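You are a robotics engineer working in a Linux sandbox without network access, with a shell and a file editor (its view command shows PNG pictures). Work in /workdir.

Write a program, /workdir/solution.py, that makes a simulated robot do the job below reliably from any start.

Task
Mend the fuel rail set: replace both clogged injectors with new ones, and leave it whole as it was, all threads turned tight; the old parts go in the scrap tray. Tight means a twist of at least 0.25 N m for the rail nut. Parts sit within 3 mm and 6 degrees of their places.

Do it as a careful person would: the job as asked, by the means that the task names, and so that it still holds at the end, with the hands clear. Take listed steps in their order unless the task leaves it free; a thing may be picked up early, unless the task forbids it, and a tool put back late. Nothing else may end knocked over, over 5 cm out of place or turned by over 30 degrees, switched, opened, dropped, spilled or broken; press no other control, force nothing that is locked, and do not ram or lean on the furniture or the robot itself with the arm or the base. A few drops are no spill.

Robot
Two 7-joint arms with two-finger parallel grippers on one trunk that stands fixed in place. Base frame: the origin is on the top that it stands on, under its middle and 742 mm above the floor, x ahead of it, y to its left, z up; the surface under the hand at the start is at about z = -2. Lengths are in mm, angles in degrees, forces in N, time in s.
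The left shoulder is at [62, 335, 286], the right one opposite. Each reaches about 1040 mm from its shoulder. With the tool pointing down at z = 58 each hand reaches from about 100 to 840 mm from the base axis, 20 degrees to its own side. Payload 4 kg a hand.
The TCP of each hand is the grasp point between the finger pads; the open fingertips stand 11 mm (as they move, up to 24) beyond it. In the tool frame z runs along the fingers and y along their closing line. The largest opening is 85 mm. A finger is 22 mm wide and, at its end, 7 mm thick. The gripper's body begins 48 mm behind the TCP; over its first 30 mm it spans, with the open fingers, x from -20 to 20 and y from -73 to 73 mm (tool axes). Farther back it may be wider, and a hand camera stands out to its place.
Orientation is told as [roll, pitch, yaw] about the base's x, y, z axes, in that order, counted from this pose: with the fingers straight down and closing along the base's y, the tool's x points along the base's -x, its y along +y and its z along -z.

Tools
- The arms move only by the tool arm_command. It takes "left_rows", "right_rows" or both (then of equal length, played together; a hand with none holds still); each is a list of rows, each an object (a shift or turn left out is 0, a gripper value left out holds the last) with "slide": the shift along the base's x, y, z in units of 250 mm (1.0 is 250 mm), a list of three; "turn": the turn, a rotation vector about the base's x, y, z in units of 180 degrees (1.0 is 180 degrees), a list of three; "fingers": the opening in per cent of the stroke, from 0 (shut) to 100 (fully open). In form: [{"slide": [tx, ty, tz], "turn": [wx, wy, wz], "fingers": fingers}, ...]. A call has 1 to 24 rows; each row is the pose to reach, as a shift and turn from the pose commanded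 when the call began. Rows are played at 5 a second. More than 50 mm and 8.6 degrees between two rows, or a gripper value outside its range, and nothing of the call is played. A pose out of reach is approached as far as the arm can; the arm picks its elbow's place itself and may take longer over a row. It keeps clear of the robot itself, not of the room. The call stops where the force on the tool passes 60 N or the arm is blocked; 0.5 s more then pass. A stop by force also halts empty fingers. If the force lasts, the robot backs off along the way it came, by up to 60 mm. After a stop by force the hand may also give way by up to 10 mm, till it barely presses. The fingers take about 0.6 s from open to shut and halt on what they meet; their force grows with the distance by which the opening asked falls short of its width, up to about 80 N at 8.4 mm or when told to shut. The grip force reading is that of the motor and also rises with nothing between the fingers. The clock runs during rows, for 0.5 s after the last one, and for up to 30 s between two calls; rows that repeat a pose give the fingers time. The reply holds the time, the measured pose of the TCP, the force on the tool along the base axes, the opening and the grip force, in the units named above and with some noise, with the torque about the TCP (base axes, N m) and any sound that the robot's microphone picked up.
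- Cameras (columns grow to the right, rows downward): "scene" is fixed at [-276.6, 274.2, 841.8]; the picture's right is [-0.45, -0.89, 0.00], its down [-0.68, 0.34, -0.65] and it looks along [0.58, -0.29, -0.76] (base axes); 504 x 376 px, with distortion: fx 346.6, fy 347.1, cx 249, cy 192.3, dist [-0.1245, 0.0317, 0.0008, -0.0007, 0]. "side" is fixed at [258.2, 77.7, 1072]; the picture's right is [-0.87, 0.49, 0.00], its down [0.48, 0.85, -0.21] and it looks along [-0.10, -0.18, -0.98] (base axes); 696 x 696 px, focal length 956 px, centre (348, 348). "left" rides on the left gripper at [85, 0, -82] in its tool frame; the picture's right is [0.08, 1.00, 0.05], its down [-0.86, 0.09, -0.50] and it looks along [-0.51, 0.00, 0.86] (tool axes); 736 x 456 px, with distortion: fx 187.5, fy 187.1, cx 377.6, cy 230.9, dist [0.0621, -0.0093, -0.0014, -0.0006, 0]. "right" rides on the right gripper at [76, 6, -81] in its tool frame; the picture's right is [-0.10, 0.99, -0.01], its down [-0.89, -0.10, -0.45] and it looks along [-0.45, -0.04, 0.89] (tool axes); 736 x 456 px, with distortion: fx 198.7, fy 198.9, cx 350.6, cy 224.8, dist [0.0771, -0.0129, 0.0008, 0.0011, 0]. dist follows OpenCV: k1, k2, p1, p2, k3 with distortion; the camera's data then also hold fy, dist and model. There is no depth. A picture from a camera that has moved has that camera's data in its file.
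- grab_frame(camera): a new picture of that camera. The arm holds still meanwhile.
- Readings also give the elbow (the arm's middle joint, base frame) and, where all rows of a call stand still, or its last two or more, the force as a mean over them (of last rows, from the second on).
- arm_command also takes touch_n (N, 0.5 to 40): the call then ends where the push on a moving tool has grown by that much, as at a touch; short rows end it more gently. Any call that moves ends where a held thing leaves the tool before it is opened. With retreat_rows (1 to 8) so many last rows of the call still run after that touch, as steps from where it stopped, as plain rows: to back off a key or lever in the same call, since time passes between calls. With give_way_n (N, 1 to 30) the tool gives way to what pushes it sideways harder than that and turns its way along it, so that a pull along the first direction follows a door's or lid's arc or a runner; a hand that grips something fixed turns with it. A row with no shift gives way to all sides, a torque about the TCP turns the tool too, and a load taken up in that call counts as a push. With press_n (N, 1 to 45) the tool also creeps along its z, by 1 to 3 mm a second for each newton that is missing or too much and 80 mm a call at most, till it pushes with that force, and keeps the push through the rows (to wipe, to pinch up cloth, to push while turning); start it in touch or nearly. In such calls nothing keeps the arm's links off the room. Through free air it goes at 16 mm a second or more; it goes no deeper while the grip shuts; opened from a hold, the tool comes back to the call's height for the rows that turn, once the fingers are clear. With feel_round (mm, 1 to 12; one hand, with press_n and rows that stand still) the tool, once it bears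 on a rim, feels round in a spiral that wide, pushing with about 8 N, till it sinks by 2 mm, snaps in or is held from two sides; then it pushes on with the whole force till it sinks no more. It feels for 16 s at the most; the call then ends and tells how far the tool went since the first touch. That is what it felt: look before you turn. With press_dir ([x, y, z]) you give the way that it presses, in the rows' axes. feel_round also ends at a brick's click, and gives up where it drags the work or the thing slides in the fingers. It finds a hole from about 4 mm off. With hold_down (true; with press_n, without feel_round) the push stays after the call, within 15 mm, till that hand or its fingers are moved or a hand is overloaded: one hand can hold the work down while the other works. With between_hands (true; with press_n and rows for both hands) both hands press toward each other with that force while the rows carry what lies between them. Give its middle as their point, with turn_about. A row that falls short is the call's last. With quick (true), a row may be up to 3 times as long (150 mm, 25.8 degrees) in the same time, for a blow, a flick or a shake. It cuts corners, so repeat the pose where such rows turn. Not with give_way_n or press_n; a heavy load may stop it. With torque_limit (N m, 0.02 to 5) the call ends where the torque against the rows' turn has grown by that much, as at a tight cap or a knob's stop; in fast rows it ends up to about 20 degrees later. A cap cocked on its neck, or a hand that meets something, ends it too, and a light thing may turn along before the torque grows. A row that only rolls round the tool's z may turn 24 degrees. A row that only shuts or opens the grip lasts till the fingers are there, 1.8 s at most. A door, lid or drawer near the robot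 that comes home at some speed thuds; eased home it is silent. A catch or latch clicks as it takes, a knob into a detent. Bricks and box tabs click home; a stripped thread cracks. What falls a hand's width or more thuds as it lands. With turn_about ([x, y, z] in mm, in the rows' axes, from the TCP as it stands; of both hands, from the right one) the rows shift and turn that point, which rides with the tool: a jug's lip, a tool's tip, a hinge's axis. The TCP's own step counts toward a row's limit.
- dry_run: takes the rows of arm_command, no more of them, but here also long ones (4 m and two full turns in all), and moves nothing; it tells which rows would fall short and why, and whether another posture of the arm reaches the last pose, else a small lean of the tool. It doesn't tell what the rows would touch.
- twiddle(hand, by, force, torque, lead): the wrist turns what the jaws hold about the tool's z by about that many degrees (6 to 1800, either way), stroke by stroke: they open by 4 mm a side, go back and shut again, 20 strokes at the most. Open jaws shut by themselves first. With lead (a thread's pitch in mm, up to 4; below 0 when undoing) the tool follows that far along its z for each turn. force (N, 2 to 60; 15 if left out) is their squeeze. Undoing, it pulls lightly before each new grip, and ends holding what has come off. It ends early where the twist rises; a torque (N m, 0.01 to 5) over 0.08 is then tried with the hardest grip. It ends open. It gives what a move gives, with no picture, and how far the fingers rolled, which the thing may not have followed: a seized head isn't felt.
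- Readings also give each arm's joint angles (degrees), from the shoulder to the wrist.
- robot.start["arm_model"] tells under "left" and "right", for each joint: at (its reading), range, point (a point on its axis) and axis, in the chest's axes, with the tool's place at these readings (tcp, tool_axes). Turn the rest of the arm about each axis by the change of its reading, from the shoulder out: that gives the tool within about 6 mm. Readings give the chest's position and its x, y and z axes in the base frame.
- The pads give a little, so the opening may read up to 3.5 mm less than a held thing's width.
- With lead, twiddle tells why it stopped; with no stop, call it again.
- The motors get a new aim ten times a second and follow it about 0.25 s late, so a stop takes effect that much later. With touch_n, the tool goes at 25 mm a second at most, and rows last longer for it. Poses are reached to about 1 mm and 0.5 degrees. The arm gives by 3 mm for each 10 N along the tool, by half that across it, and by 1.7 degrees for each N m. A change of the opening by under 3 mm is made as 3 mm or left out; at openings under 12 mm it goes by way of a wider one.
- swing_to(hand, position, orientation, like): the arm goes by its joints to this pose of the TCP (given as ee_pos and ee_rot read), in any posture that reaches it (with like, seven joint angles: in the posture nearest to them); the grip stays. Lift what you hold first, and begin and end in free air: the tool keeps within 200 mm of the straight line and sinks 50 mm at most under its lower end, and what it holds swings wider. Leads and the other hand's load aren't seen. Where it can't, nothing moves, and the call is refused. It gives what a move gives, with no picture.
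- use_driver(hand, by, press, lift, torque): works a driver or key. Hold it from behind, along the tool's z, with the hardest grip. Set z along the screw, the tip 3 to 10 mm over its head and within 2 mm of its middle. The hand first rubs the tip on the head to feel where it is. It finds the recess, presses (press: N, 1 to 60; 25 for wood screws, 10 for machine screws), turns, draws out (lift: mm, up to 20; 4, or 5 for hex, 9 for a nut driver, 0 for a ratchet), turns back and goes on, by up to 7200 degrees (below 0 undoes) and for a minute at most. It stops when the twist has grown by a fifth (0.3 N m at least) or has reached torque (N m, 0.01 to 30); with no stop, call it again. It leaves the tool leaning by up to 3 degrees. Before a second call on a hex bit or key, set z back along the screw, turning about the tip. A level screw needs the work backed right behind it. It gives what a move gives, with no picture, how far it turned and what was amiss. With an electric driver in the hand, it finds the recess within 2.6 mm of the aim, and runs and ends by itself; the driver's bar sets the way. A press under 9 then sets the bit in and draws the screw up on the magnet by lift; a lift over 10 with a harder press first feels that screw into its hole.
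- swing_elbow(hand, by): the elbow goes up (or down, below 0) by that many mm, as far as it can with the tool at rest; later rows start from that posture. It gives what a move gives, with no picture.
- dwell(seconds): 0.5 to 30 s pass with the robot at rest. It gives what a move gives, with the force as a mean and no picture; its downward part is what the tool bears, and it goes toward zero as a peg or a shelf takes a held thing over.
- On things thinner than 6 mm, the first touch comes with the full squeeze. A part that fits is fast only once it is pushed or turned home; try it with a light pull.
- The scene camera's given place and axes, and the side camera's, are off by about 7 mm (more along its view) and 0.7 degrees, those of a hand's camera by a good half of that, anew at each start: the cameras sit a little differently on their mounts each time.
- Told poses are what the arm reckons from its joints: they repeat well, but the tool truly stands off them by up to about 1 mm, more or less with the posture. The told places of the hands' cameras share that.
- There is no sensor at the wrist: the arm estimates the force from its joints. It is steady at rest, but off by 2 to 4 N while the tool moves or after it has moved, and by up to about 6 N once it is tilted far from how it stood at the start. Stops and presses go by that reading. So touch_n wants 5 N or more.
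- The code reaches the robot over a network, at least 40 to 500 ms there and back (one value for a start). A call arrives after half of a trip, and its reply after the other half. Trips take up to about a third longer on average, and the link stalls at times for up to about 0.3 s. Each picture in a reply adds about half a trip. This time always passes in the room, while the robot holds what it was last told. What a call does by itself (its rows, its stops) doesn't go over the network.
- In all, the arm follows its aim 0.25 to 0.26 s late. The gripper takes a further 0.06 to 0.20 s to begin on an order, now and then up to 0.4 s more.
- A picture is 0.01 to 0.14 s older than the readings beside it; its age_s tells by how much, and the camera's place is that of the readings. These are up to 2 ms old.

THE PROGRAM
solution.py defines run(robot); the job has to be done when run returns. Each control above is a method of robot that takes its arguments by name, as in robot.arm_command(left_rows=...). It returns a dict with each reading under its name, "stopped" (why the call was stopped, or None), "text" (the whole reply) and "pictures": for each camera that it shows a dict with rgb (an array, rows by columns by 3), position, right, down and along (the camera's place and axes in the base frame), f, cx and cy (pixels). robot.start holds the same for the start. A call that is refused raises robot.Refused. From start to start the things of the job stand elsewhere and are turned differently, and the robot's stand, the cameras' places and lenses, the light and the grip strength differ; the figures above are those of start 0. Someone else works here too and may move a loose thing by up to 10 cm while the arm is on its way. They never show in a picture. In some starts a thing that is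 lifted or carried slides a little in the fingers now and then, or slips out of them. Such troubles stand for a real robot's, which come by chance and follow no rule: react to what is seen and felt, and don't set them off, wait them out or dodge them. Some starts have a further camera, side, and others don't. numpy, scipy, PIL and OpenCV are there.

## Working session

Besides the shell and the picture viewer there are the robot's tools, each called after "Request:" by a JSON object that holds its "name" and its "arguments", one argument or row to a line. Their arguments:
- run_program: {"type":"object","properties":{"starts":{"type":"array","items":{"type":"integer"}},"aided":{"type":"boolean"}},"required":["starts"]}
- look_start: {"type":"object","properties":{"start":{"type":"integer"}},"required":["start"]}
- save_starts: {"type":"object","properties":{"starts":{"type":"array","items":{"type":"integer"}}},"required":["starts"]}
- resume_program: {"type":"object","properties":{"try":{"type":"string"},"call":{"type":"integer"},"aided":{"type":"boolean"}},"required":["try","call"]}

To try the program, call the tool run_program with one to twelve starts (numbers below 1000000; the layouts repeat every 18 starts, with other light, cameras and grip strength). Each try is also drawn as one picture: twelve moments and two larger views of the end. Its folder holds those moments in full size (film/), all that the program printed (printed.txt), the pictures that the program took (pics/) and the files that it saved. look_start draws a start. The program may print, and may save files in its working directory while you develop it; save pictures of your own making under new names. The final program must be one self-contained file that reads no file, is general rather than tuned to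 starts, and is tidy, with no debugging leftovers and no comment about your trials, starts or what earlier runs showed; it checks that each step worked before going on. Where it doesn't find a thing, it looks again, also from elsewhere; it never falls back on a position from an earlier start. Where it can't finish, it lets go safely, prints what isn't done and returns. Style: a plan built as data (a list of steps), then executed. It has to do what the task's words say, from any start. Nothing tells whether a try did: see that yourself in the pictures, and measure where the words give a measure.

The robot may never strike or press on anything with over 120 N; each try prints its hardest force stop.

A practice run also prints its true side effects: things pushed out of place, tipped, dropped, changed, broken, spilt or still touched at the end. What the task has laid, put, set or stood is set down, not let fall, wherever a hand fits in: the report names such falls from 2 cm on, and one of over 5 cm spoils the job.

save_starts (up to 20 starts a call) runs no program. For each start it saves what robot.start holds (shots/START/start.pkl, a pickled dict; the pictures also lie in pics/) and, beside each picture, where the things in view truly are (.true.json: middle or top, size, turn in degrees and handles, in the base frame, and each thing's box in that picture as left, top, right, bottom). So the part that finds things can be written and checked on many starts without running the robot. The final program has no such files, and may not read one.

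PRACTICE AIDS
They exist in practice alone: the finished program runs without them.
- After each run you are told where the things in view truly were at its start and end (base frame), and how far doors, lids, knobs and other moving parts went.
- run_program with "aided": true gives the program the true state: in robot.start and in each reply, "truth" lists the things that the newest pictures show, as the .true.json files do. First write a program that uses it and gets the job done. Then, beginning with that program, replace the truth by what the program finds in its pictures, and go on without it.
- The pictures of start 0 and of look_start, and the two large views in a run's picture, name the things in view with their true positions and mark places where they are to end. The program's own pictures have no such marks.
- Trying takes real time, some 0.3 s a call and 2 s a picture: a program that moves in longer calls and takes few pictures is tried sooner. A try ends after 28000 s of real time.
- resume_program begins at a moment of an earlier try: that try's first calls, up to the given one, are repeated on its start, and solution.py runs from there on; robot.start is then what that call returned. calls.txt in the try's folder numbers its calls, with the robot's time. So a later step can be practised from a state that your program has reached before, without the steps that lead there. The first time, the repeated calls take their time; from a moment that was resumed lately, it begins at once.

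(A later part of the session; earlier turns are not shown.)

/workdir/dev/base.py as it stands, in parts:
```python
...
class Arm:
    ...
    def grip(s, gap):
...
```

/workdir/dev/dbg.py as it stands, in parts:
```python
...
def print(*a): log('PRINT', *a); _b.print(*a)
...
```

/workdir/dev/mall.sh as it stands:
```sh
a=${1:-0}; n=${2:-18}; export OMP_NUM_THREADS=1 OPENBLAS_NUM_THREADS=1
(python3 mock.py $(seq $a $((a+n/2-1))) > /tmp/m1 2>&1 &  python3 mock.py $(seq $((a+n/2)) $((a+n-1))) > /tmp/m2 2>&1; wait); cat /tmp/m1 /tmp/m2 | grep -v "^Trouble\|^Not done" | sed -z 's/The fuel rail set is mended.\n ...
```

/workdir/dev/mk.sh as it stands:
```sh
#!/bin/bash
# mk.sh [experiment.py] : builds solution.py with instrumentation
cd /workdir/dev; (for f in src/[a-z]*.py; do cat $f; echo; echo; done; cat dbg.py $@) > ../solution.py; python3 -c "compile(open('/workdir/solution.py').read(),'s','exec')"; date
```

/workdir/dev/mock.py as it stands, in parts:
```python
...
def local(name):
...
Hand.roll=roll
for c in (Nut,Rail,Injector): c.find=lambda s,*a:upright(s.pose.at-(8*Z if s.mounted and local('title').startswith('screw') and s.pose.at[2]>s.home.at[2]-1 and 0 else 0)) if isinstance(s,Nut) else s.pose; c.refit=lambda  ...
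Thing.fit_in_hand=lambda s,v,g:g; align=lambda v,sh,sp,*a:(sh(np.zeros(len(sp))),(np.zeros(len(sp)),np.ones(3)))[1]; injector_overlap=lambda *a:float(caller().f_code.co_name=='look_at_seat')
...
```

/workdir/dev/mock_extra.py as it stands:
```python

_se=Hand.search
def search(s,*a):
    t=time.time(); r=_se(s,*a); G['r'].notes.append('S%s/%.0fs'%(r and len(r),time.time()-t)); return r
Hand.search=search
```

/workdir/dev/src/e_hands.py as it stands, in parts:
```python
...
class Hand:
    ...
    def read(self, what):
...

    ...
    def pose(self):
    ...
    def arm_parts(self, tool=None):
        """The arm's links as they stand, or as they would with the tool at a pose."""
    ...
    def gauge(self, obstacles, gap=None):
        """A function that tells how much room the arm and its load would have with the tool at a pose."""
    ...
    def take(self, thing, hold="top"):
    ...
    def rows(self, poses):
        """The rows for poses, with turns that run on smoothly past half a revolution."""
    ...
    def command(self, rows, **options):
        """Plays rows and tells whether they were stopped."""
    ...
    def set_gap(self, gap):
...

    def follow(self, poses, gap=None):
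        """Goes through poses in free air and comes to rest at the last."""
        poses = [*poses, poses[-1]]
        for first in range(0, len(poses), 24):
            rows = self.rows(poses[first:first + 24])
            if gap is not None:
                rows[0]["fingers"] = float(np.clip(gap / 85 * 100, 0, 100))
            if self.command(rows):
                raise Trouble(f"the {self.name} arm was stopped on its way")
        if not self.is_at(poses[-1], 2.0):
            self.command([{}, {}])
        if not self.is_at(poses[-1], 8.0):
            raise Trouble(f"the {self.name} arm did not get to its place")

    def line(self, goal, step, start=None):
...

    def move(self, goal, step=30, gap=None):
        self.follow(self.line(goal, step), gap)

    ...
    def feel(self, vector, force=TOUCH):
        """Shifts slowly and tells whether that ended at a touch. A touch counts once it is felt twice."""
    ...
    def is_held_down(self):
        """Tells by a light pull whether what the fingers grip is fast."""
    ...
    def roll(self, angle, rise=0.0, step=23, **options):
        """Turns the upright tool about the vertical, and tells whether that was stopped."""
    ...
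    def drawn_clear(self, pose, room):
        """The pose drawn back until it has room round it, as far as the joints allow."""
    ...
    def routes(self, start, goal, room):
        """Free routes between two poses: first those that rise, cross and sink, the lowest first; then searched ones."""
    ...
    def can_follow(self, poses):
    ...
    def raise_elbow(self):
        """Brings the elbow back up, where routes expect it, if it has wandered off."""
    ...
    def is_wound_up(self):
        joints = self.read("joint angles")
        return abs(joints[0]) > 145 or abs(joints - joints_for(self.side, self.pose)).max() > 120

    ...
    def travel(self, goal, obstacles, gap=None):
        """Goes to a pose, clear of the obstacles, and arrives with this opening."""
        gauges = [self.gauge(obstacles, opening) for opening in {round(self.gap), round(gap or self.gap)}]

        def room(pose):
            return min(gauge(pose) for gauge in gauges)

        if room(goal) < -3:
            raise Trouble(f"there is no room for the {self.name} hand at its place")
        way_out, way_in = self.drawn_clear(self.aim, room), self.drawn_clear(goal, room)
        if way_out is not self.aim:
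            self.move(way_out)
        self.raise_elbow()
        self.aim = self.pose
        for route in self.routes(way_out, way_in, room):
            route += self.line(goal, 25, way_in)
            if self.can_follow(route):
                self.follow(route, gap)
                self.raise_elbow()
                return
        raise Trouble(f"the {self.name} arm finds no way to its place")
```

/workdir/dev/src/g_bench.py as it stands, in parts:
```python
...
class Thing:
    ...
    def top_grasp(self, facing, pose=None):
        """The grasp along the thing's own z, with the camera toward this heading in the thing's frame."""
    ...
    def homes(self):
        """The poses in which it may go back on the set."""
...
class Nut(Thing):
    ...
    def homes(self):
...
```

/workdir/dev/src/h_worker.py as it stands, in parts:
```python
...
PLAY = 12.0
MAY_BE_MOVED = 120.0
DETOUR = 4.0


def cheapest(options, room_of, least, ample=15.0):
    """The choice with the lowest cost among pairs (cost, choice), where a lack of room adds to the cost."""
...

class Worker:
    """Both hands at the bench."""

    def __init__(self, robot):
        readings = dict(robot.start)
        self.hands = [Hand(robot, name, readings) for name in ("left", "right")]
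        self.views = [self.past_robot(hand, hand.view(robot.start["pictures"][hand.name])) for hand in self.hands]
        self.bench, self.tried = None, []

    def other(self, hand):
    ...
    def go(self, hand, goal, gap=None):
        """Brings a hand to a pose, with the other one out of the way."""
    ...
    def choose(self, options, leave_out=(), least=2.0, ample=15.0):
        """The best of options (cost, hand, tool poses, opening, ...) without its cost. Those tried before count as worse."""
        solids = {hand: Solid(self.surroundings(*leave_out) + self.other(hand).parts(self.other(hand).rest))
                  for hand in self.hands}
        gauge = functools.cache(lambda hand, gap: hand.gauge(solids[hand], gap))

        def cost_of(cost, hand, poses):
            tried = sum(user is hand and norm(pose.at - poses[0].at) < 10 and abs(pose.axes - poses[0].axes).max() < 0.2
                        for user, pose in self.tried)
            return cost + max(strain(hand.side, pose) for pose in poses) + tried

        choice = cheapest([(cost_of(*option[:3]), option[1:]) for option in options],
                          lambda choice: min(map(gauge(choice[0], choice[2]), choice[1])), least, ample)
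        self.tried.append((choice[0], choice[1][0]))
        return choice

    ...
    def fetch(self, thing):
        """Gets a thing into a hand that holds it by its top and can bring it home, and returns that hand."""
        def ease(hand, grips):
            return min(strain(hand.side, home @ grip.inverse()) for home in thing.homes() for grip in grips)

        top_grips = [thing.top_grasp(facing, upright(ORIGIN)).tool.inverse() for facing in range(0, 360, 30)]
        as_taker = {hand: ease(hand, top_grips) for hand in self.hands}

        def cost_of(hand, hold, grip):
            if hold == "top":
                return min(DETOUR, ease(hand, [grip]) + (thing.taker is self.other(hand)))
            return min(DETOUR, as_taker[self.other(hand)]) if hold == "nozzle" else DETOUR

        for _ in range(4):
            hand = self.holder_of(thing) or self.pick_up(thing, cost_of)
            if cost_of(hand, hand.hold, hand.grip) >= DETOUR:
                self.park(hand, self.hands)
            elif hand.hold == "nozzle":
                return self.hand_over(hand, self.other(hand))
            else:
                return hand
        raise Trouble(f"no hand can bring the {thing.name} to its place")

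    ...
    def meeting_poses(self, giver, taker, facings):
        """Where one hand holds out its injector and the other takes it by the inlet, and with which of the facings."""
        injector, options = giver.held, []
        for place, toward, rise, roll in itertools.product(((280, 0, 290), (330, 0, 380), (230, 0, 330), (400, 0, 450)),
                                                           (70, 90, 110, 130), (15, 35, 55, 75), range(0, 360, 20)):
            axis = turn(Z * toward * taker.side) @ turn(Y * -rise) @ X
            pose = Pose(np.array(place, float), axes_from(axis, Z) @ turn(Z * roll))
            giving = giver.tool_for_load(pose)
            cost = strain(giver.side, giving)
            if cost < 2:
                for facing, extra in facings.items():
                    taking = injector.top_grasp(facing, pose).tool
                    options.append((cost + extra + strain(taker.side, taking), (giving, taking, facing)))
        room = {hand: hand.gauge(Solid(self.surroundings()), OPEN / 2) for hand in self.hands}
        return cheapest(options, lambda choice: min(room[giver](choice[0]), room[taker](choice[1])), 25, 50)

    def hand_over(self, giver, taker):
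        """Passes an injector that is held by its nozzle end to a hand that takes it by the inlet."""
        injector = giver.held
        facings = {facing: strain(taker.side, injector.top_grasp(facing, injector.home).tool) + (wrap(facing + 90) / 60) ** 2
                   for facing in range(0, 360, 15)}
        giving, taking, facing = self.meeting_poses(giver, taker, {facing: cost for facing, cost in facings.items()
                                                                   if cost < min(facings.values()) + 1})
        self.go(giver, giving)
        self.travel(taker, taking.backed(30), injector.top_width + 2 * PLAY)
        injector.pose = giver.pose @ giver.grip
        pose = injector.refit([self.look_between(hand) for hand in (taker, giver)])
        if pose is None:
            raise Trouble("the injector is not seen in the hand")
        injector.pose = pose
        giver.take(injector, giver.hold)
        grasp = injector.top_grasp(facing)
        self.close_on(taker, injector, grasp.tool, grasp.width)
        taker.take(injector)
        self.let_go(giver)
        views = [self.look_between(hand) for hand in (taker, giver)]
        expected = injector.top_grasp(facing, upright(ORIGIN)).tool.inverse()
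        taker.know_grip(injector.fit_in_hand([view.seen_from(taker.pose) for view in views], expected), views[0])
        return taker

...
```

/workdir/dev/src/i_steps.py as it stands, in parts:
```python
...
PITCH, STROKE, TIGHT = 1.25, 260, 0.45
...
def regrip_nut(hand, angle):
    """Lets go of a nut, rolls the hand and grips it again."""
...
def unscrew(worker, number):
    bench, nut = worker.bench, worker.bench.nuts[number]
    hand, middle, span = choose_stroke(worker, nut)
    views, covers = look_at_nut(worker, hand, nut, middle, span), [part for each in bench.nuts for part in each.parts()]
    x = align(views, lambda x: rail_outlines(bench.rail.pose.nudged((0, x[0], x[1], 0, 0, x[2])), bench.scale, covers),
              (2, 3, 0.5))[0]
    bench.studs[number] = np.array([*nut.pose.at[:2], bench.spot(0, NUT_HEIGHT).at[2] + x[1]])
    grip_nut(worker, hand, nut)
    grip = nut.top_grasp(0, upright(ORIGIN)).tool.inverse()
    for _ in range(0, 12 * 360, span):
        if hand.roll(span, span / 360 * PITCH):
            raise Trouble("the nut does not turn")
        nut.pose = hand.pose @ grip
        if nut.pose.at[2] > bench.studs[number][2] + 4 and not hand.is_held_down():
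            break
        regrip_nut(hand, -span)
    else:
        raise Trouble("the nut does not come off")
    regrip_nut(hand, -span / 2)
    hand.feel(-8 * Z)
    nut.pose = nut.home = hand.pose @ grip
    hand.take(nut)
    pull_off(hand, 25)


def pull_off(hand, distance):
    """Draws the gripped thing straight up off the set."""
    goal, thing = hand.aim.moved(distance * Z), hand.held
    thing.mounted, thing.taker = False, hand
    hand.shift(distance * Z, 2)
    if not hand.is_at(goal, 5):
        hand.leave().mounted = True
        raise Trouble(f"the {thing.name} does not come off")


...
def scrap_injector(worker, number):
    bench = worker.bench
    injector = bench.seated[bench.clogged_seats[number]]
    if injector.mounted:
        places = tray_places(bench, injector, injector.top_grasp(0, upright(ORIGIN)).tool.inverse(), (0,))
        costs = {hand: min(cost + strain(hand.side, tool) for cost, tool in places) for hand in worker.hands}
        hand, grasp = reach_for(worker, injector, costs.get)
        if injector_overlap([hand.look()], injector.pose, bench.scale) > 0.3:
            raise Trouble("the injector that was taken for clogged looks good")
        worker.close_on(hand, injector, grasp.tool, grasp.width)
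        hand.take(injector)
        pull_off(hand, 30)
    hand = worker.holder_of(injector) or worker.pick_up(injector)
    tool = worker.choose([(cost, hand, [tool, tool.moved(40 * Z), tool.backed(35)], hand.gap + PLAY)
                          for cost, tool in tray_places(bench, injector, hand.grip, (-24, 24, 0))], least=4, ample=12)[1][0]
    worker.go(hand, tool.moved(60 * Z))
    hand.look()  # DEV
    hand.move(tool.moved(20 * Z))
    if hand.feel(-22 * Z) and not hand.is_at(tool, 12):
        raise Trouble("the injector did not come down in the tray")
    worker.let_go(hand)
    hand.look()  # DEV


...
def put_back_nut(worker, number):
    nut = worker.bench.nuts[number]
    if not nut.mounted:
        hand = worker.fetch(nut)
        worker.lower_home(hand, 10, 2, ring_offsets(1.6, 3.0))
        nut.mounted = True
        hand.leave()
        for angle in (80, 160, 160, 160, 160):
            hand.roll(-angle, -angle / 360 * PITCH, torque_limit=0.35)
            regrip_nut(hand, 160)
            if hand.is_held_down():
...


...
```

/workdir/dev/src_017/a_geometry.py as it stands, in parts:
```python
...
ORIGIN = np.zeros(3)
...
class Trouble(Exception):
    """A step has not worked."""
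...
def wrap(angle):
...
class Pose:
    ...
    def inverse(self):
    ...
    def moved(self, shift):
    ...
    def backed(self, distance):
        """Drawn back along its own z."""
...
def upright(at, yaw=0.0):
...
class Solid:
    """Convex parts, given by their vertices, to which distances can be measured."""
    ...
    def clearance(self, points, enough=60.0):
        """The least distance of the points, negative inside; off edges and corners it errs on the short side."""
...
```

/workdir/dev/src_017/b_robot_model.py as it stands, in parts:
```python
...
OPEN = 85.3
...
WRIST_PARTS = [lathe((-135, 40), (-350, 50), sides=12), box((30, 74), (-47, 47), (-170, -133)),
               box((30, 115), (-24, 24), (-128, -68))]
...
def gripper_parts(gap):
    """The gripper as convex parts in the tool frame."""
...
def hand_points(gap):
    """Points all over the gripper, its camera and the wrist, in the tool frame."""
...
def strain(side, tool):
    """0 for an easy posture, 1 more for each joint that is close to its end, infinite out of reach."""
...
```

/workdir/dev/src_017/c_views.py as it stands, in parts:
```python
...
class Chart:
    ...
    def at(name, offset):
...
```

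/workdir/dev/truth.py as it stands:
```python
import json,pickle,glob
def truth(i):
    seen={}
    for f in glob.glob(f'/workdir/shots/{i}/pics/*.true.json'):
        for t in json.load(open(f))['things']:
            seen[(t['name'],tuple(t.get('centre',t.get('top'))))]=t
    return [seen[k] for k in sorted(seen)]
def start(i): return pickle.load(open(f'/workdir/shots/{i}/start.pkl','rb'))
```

```bash
cd /workdir/dev; cat > ed.py <<'E'
def sub(f,a,b):
    p=f if f.startswith('/') or '.py' in f and '_' not in f[:2] else 'src/'+f; s=open(p).read(); assert s.count(a)>=1,(f,a); open(p,'w').write(s.replace(a,b,1))
def cut(f,a,b,new):
    """replace from the start of a up to (not including) b"""
    p='src/'+f; s=open(p).read(); i=s.index(a); j=s.index(b,i+1) if b else len(s); open(p,'w').write(s[:i]+new+s[j:])
E
python3 - <<'E'
from ed import *
f='i_steps.py'
cut(f,'    grip = nut.top_grasp(0, upright(ORIGIN)).tool.inverse()\n','def pull_off','''    grip = nut.top_grasp(0, upright(ORIGIN)).tool.inverse()
    for _ in range(0, 12 * 360, span):
        before = hand.pose @ grip
        if hand.roll(span, span / 360 * PITCH):
            raise Trouble("the nut does not turn")
        nut.pose = hand.pose @ grip
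        if nut.pose.at[2] > bench.studs[number][2] + 4 and not hand.is_held_down():
            break
        regrip_nut(hand, -span)
    else:
        raise Trouble("the nut does not come off")
    hand.feel(-8 * Z)
    nut.pose = hand.pose @ grip
    nut.home = nut.pose.moved((before.at - nut.pose.at) * (0.5, 0.5, 0))
    hand.take(nut)
    pull_off(hand, 25)


''')
cut(f,'        for angle in (80, 160','        worker.let_go','''        hand.roll(-120, -PITCH / 3, torque_limit=0.35)
''')
sub('e_hands.py','abs(joints[0]) > 145','abs(joints[0]) > 160')
sub('mock.py',"upright(s.pose.at-(8*Z if s.mounted and local('title').startswith('screw') and s.pose.at[2]>s.home.at[2]-1 and 0 else 0))","upright(s.home.at if s.mounted and s.home else s.pose.at).moved(-8*Z*(local('title').startswith('screw')))")
E
bash mall.sh
```

```text
0 ok sim 919 cpu 11 S49/0s S51/3s r:nozzle r25 r:nozzle r4
1 Trouble in the step 'fit the second new injector': there is no room for the left hand at its place.
      sim 469 cpu 6 l:nozzle r14 S18/0s S28/0s r:nozzle r11 S15/0s
2 ok sim 897 cpu 7 ELBOW S34/0s r:nozzle r8 l:nozzle r20
3 ok sim 892 cpu 8 l:nozzle r26 S32/0s r:nozzle r22 S16/0s
4 ok sim 936 cpu 8 r:nozzle r22 r:nozzle r4 S28/0s
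5 ok sim 900 cpu 7 S35/0s r:nozzle r31 S33/0s l:nozzle r9
6 ok sim 906 cpu 7 S33/0s r:nozzle r6 r:nozzle r26
7 ok sim 953 cpu 8 S30/0s r:ends r12 l:nozzle r18 S39/0s r:nozzle r32 S43/0s
8 ok sim 883 cpu 7 S22/0s l:nozzle r2 S25/0s r:nozzle r28
9 Trouble in the step 'fit the first new injector': there is no room for the right hand at its place.
      sim 429 cpu 6 ELBOW r:ends r21 S26/0s l:nozzle r4
10 ok sim 906 cpu 7 S16/0s l:nozzle r14 r:nozzle r9
11 ok sim 865 cpu 7 r:nozzle r30 l:nozzle r6
12 ok sim 886 cpu 7 r:nozzle r32 S35/0s r:nozzle r25 S13/0s S25/0s
13 ok sim 872 cpu 7 S30/0s r:nozzle r11
14 Trouble in the step 'fit the first new injector': there is no room for the right hand at its place.
      sim 417 cpu 11 S41/0s S44/0s S35/5s l:nozzle r4 S23/2s
15 ok sim 909 cpu 7 r:nozzle r14 r:nozzle r36 S18/0s
16 ok sim 894 cpu 7 r:nozzle r29 S34/0s r:nozzle r4 S14/0s
17 ok sim 933 cpu 8 S33/0s l:nozzle r10 r:nozzle r24 S45/0s S66/0s S35/0s
```

```bash
cd /workdir/dev; cat >> mock_extra.py <<'E'
import os
if os.environ.get('HH'):
    _mp=Worker.meeting_poses
    def meeting_poses(s,g,t,f):
        r=_mp(s,g,t,f); I=g.held
        P=[gripper_parts(g.gap+PLAY),WRIST_PARTS,g.load]
        print('\nHH',r[2],g.grip.at.round(0),g.grip.axes[:,2].round(2),[[round(Solid(p).clearance(I.top_grasp(k,g.grip).tool(hand_points(37)))) for k in (r[2],)] for p in P], 'arm',round(t.gauge(Solid(g.arm_parts(r[0])),37)(r[1].backed(30))),
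          [round(Solid(P[0]+P[1]).clearance(I.top_grasp(k,g.grip).tool(hand_points(37)))) for k in range(0,360,30)]); return r
    Worker.meeting_poses=meeting_poses
E
HH=1 python3 mock.py 1 3 9 14 2 7 2>&1 | grep HH | uniq
```

```text
HH 270 [10. -0. 25.] [-1.  -0.  -0.2] [[17], [60], [11]] arm 55 [21, 18, 17, 17, 17, 18, 21, 18, 17, 17, 17, 18]
HH 270 [-10.   0.  21.] [ 1.  -0.  -0.2] [[17], [-3], [11]] arm 55 [17, 11, -3, -3, 5, -4, -4, 3, -3, -3, 5, 17]
HH 270 [14.  0. 15.] [-1.   0.   0.2] [[28], [60], [10]] arm 55 [28, 28, 28, 28, 29, 29, 28, 28, 28, 28, 29, 29]
HH 270 [-14.   0.  15.] [1.  0.  0.2] [[28], [52], [10]] arm 55 [28, 29, 29, 28, 28, 28, 28, 29, 29, 28, 28, 28]
HH 270 [-10.  -0.  22.] [ 1.   0.  -0.2] [[17], [-3], [11]] arm 55 [17, 11, -2, -3, 5, -4, -4, 3, -2, -3, 6, 17]
HH 240 [-6.  0. 32.] [ 0.8  0.  -0.6] [[4], [-23], [10]] arm 55 [-23, -23, -23, -23, -23, -23, -23, -23, -23, -23, -23, -23]
HH 285 [-12.  -0.  17.] [1.  0.  0.2] [[24], [54], [11]] arm 55 [25, 24, 24, 24, 24, 24, 25, 24, 24, 24, 24, 24]
HH 270 [-11.   0.  17.] [ 1. -0. -0.] [[22], [19], [11]] arm 55 [22, 22, 19, 19, 22, 18, 18, 18, 19, 19, 22, 22]
HH 255 [11.  0. 17.] [-1.  0. -0.] [[22], [60], [11]] arm 55 [22, 22, 22, 22, 22, 22, 22, 22, 22, 22, 22, 22]
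HH 270 [12.  0. 17.] [-1.  -0.   0.2] [[24], [60], [11]] arm 55 [25, 24, 24, 24, 24, 24, 25, 24, 24, 24, 24, 24]
```

```bash
cd /workdir/dev; python3 - <<'E'
from ed import *
f='h_worker.py'
cut(f,'        def ease(hand, grips):','        for _ in range(4):','''        def cost_of(hand, hold, grip):
            if hold == "top":
                costs = [strain(hand.side, home @ grip.inverse()) + (thing.taker is self.other(hand)) for home in thing.homes()]
            else:
                costs = taking_facings(thing, self.other(hand), grip).values() if hold == "nozzle" else []
            return min([DETOUR, *costs])

''')
cut(f,'    def meeting_poses','        for place, toward','''    def meeting_poses(self, giver, taker):
        """Where one hand holds out its injector, where the other takes it by the inlet, and with which facing."""
        injector, options = giver.held, []
        facings = taking_facings(injector, taker, giver.grip)
        facings = {facing: cost for facing, cost in facings.items() if cost < min(facings.values()) + 1}
''')
cut(f,'        facings = {facing: strain(taker.side, injector.top_grasp','        self.go(giver, giving)','''        giving, taking, facing = self.meeting_poses(giver, taker)
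''')
sub(f,'class Worker:','''def taking_facings(injector, taker, grip):
    """The costs of the facings with which a hand can take an injector out of the other one's grip, and bring it home."""
    return {facing: strain(taker.side, injector.top_grasp(facing, injector.home).tool) + (wrap(facing + 90) / 60) ** 2
            for facing in range(0, 360, 15)
            if GIVING_HAND.clearance(injector.top_grasp(facing, grip).tool(hand_points(OPEN / 2)), 12) >= 12}


class Worker:''')
sub(f,'DETOUR = 4.0\n','DETOUR = 4.0\nGIVING_HAND = Solid(gripper_parts(20 + PLAY) + WRIST_PARTS)\n')
E
sed -i '/^import os/,$d' mock_extra.py; bash mall.sh | cut -c1-100; ./mk.sh
```

```text
0 ok sim 919 cpu 14 S49/0s S51/3s r:nozzle r25 r:nozzle r4
1 ok sim 881 cpu 10 l:nozzle r14 S18/0s r:nozzle r4 S21/0s
2 ok sim 893 cpu 10 ELBOW l:nozzle r8 l:nozzle r20
3 ok sim 892 cpu 11 l:nozzle r26 S32/0s r:nozzle r22 S16/0s
4 ok sim 936 cpu 10 r:nozzle r22 r:nozzle r5
5 ok sim 900 cpu 11 S35/0s r:nozzle r31 S33/0s l:nozzle r9
6 ok sim 906 cpu 11 S33/0s r:nozzle r6 r:nozzle r26
7 ok sim 953 cpu 14 S30/0s r:ends r12 l:nozzle r18 S39/0s r:nozzle r32 S43/0s
8 ok sim 885 cpu 12 S22/0s r:nozzle r3 r:nozzle r28
9 ok sim 963 cpu 12 ELBOW r:ends r21 S26/0s l:nozzle r4 l:nozzle r28
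10 ok sim 906 cpu 10 S16/0s l:nozzle r14 r:nozzle r9
11 ok sim 865 cpu 10 r:nozzle r30 l:nozzle r6
12 ok sim 886 cpu 11 r:nozzle r32 S35/0s r:nozzle r25 S13/0s S25/0s
13 ok sim 872 cpu 9 S30/0s r:nozzle r11
14 Trouble in the step 'fit the first new injector': there is no room for the right hand at its plac
ok sim 1059 cpu 17 S41/0s S44/0s S31/0s S50/0s S38/0s S38/0s r:ends r3 S51/0s S38/0s l:nozzle r6 S18
15 ok sim 909 cpu 11 r:nozzle r14 r:nozzle r36 S18/0s
16 ok sim 891 cpu 11 l:nozzle r7 r:nozzle r4 S16/0s
17 ok sim 933 cpu 13 S33/0s l:nozzle r3 r:nozzle r24 S45/0s S66/0s S35/0s
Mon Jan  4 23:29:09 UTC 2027
```

```bash
cd /workdir/dev; python3 - <<'E'
from ed import *
f='e_hands.py'
cut(f,'        gauges = [self.gauge(obstacles, opening)','        raise Trouble(f"the {self.name} arm finds no way','''        if self.gauge(obstacles, gap)(goal) < -3:
            raise Trouble(f"there is no room for the {self.name} hand at its place")
        way_out = self.drawn_clear(self.aim, self.gauge(obstacles))
        if way_out is not self.aim:
            self.move(way_out)
        if gap and gap < self.gap - 2:
            self.set_gap(gap)
        self.raise_elbow()
        room, self.aim = self.gauge(obstacles), self.pose
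        way_in = self.drawn_clear(goal, room)
        for route in self.routes(way_out, way_in, room):
            route += self.line(goal, 25, way_in)
            if self.can_follow(route):
                self.follow(route)
                self.raise_elbow()
                if gap and gap > self.gap + 2:
                    self.set_gap(gap)
                return
''')
cut(f,'    def follow(','                raise Trouble(f"the {self.name} arm was stopped','''    def follow(self, poses):
        """Goes through poses in free air and comes to rest at the last."""
        poses = [*poses, poses[-1]]
        for first in range(0, len(poses), 24):
            if self.command(self.rows(poses[first:first + 24])):
''')
sub(f,'''    def move(self, goal, step=30, gap=None):
        self.follow(self.line(goal, step), gap)''','''    def move(self, goal, step=30):
        self.follow(self.line(goal, step))''')
f='h_worker.py'
cut(f,'        choice = cheapest([(cost_of','        self.tried.append','''        def room_of(choice):
            hand, poses, gap = choice[:3]
            points = hand_points(round(gap))
            over_table = min((pose(points)[:, 2] + 20 * (points[:, 2] > -20)).min() for pose in poses) - self.bench.table - 10
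            return min(*map(gauge(hand, gap), poses), np.inf if over_table > 0 else -np.inf)

        choice = cheapest([(cost_of(*option[:3]), option[1:]) for option in options], room_of, least, ample)
''')
E
bash mall.sh | cut -c1-100; ./mk.sh
```

```text
0 ok sim 913 cpu 16 S55/0s S39/4s r:nozzle r25 r:nozzle r4
1 ok sim 888 cpu 11 l:nozzle r14 S18/0s r:nozzle r4 S21/0s
2 ok sim 894 cpu 11 ELBOW l:nozzle r8 l:nozzle r20
3 ok sim 899 cpu 11 l:nozzle r26 r:nozzle r22 S17/0s
4 ok sim 927 cpu 11 r:nozzle r22 r:nozzle r5
5 ok sim 896 cpu 11 S35/0s r:nozzle r31 S33/0s l:nozzle r9
6 ok sim 911 cpu 11 S33/0s r:nozzle r6 r:nozzle r26
7 ok sim 958 cpu 13 S30/0s r:ends r12 l:nozzle r18 S39/0s r:nozzle r32 S43/0s
8 ok sim 880 cpu 10 r:nozzle r3 r:nozzle r28
9 ok sim 963 cpu 13 ELBOW r:ends r21 S26/0s l:nozzle r4 l:nozzle r28
10 ok sim 907 cpu 11 S16/0s l:nozzle r14 r:nozzle r9
11 ok sim 866 cpu 11 r:nozzle r30 l:nozzle r6
12 ok sim 886 cpu 11 r:nozzle r32 S35/0s r:nozzle r25 S13/0s S25/0s
13 ok sim 872 cpu 9 S32/0s r:nozzle r11
14 ok sim 925 cpu 12 S41/0s S44/0s S35/0s r:nozzle r1 r:nozzle r6 S30/0s S23/0s S27/0s
15 ok sim 910 cpu 11 r:nozzle r14 r:nozzle r36 S18/0s
16 ok sim 891 cpu 10 l:nozzle r7 r:nozzle r4 S16/0s
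17 ok sim 928 cpu 12 S33/0s l:nozzle r3 r:nozzle r24 S45/0s S54/0s S23/0s
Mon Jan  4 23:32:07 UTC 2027
```

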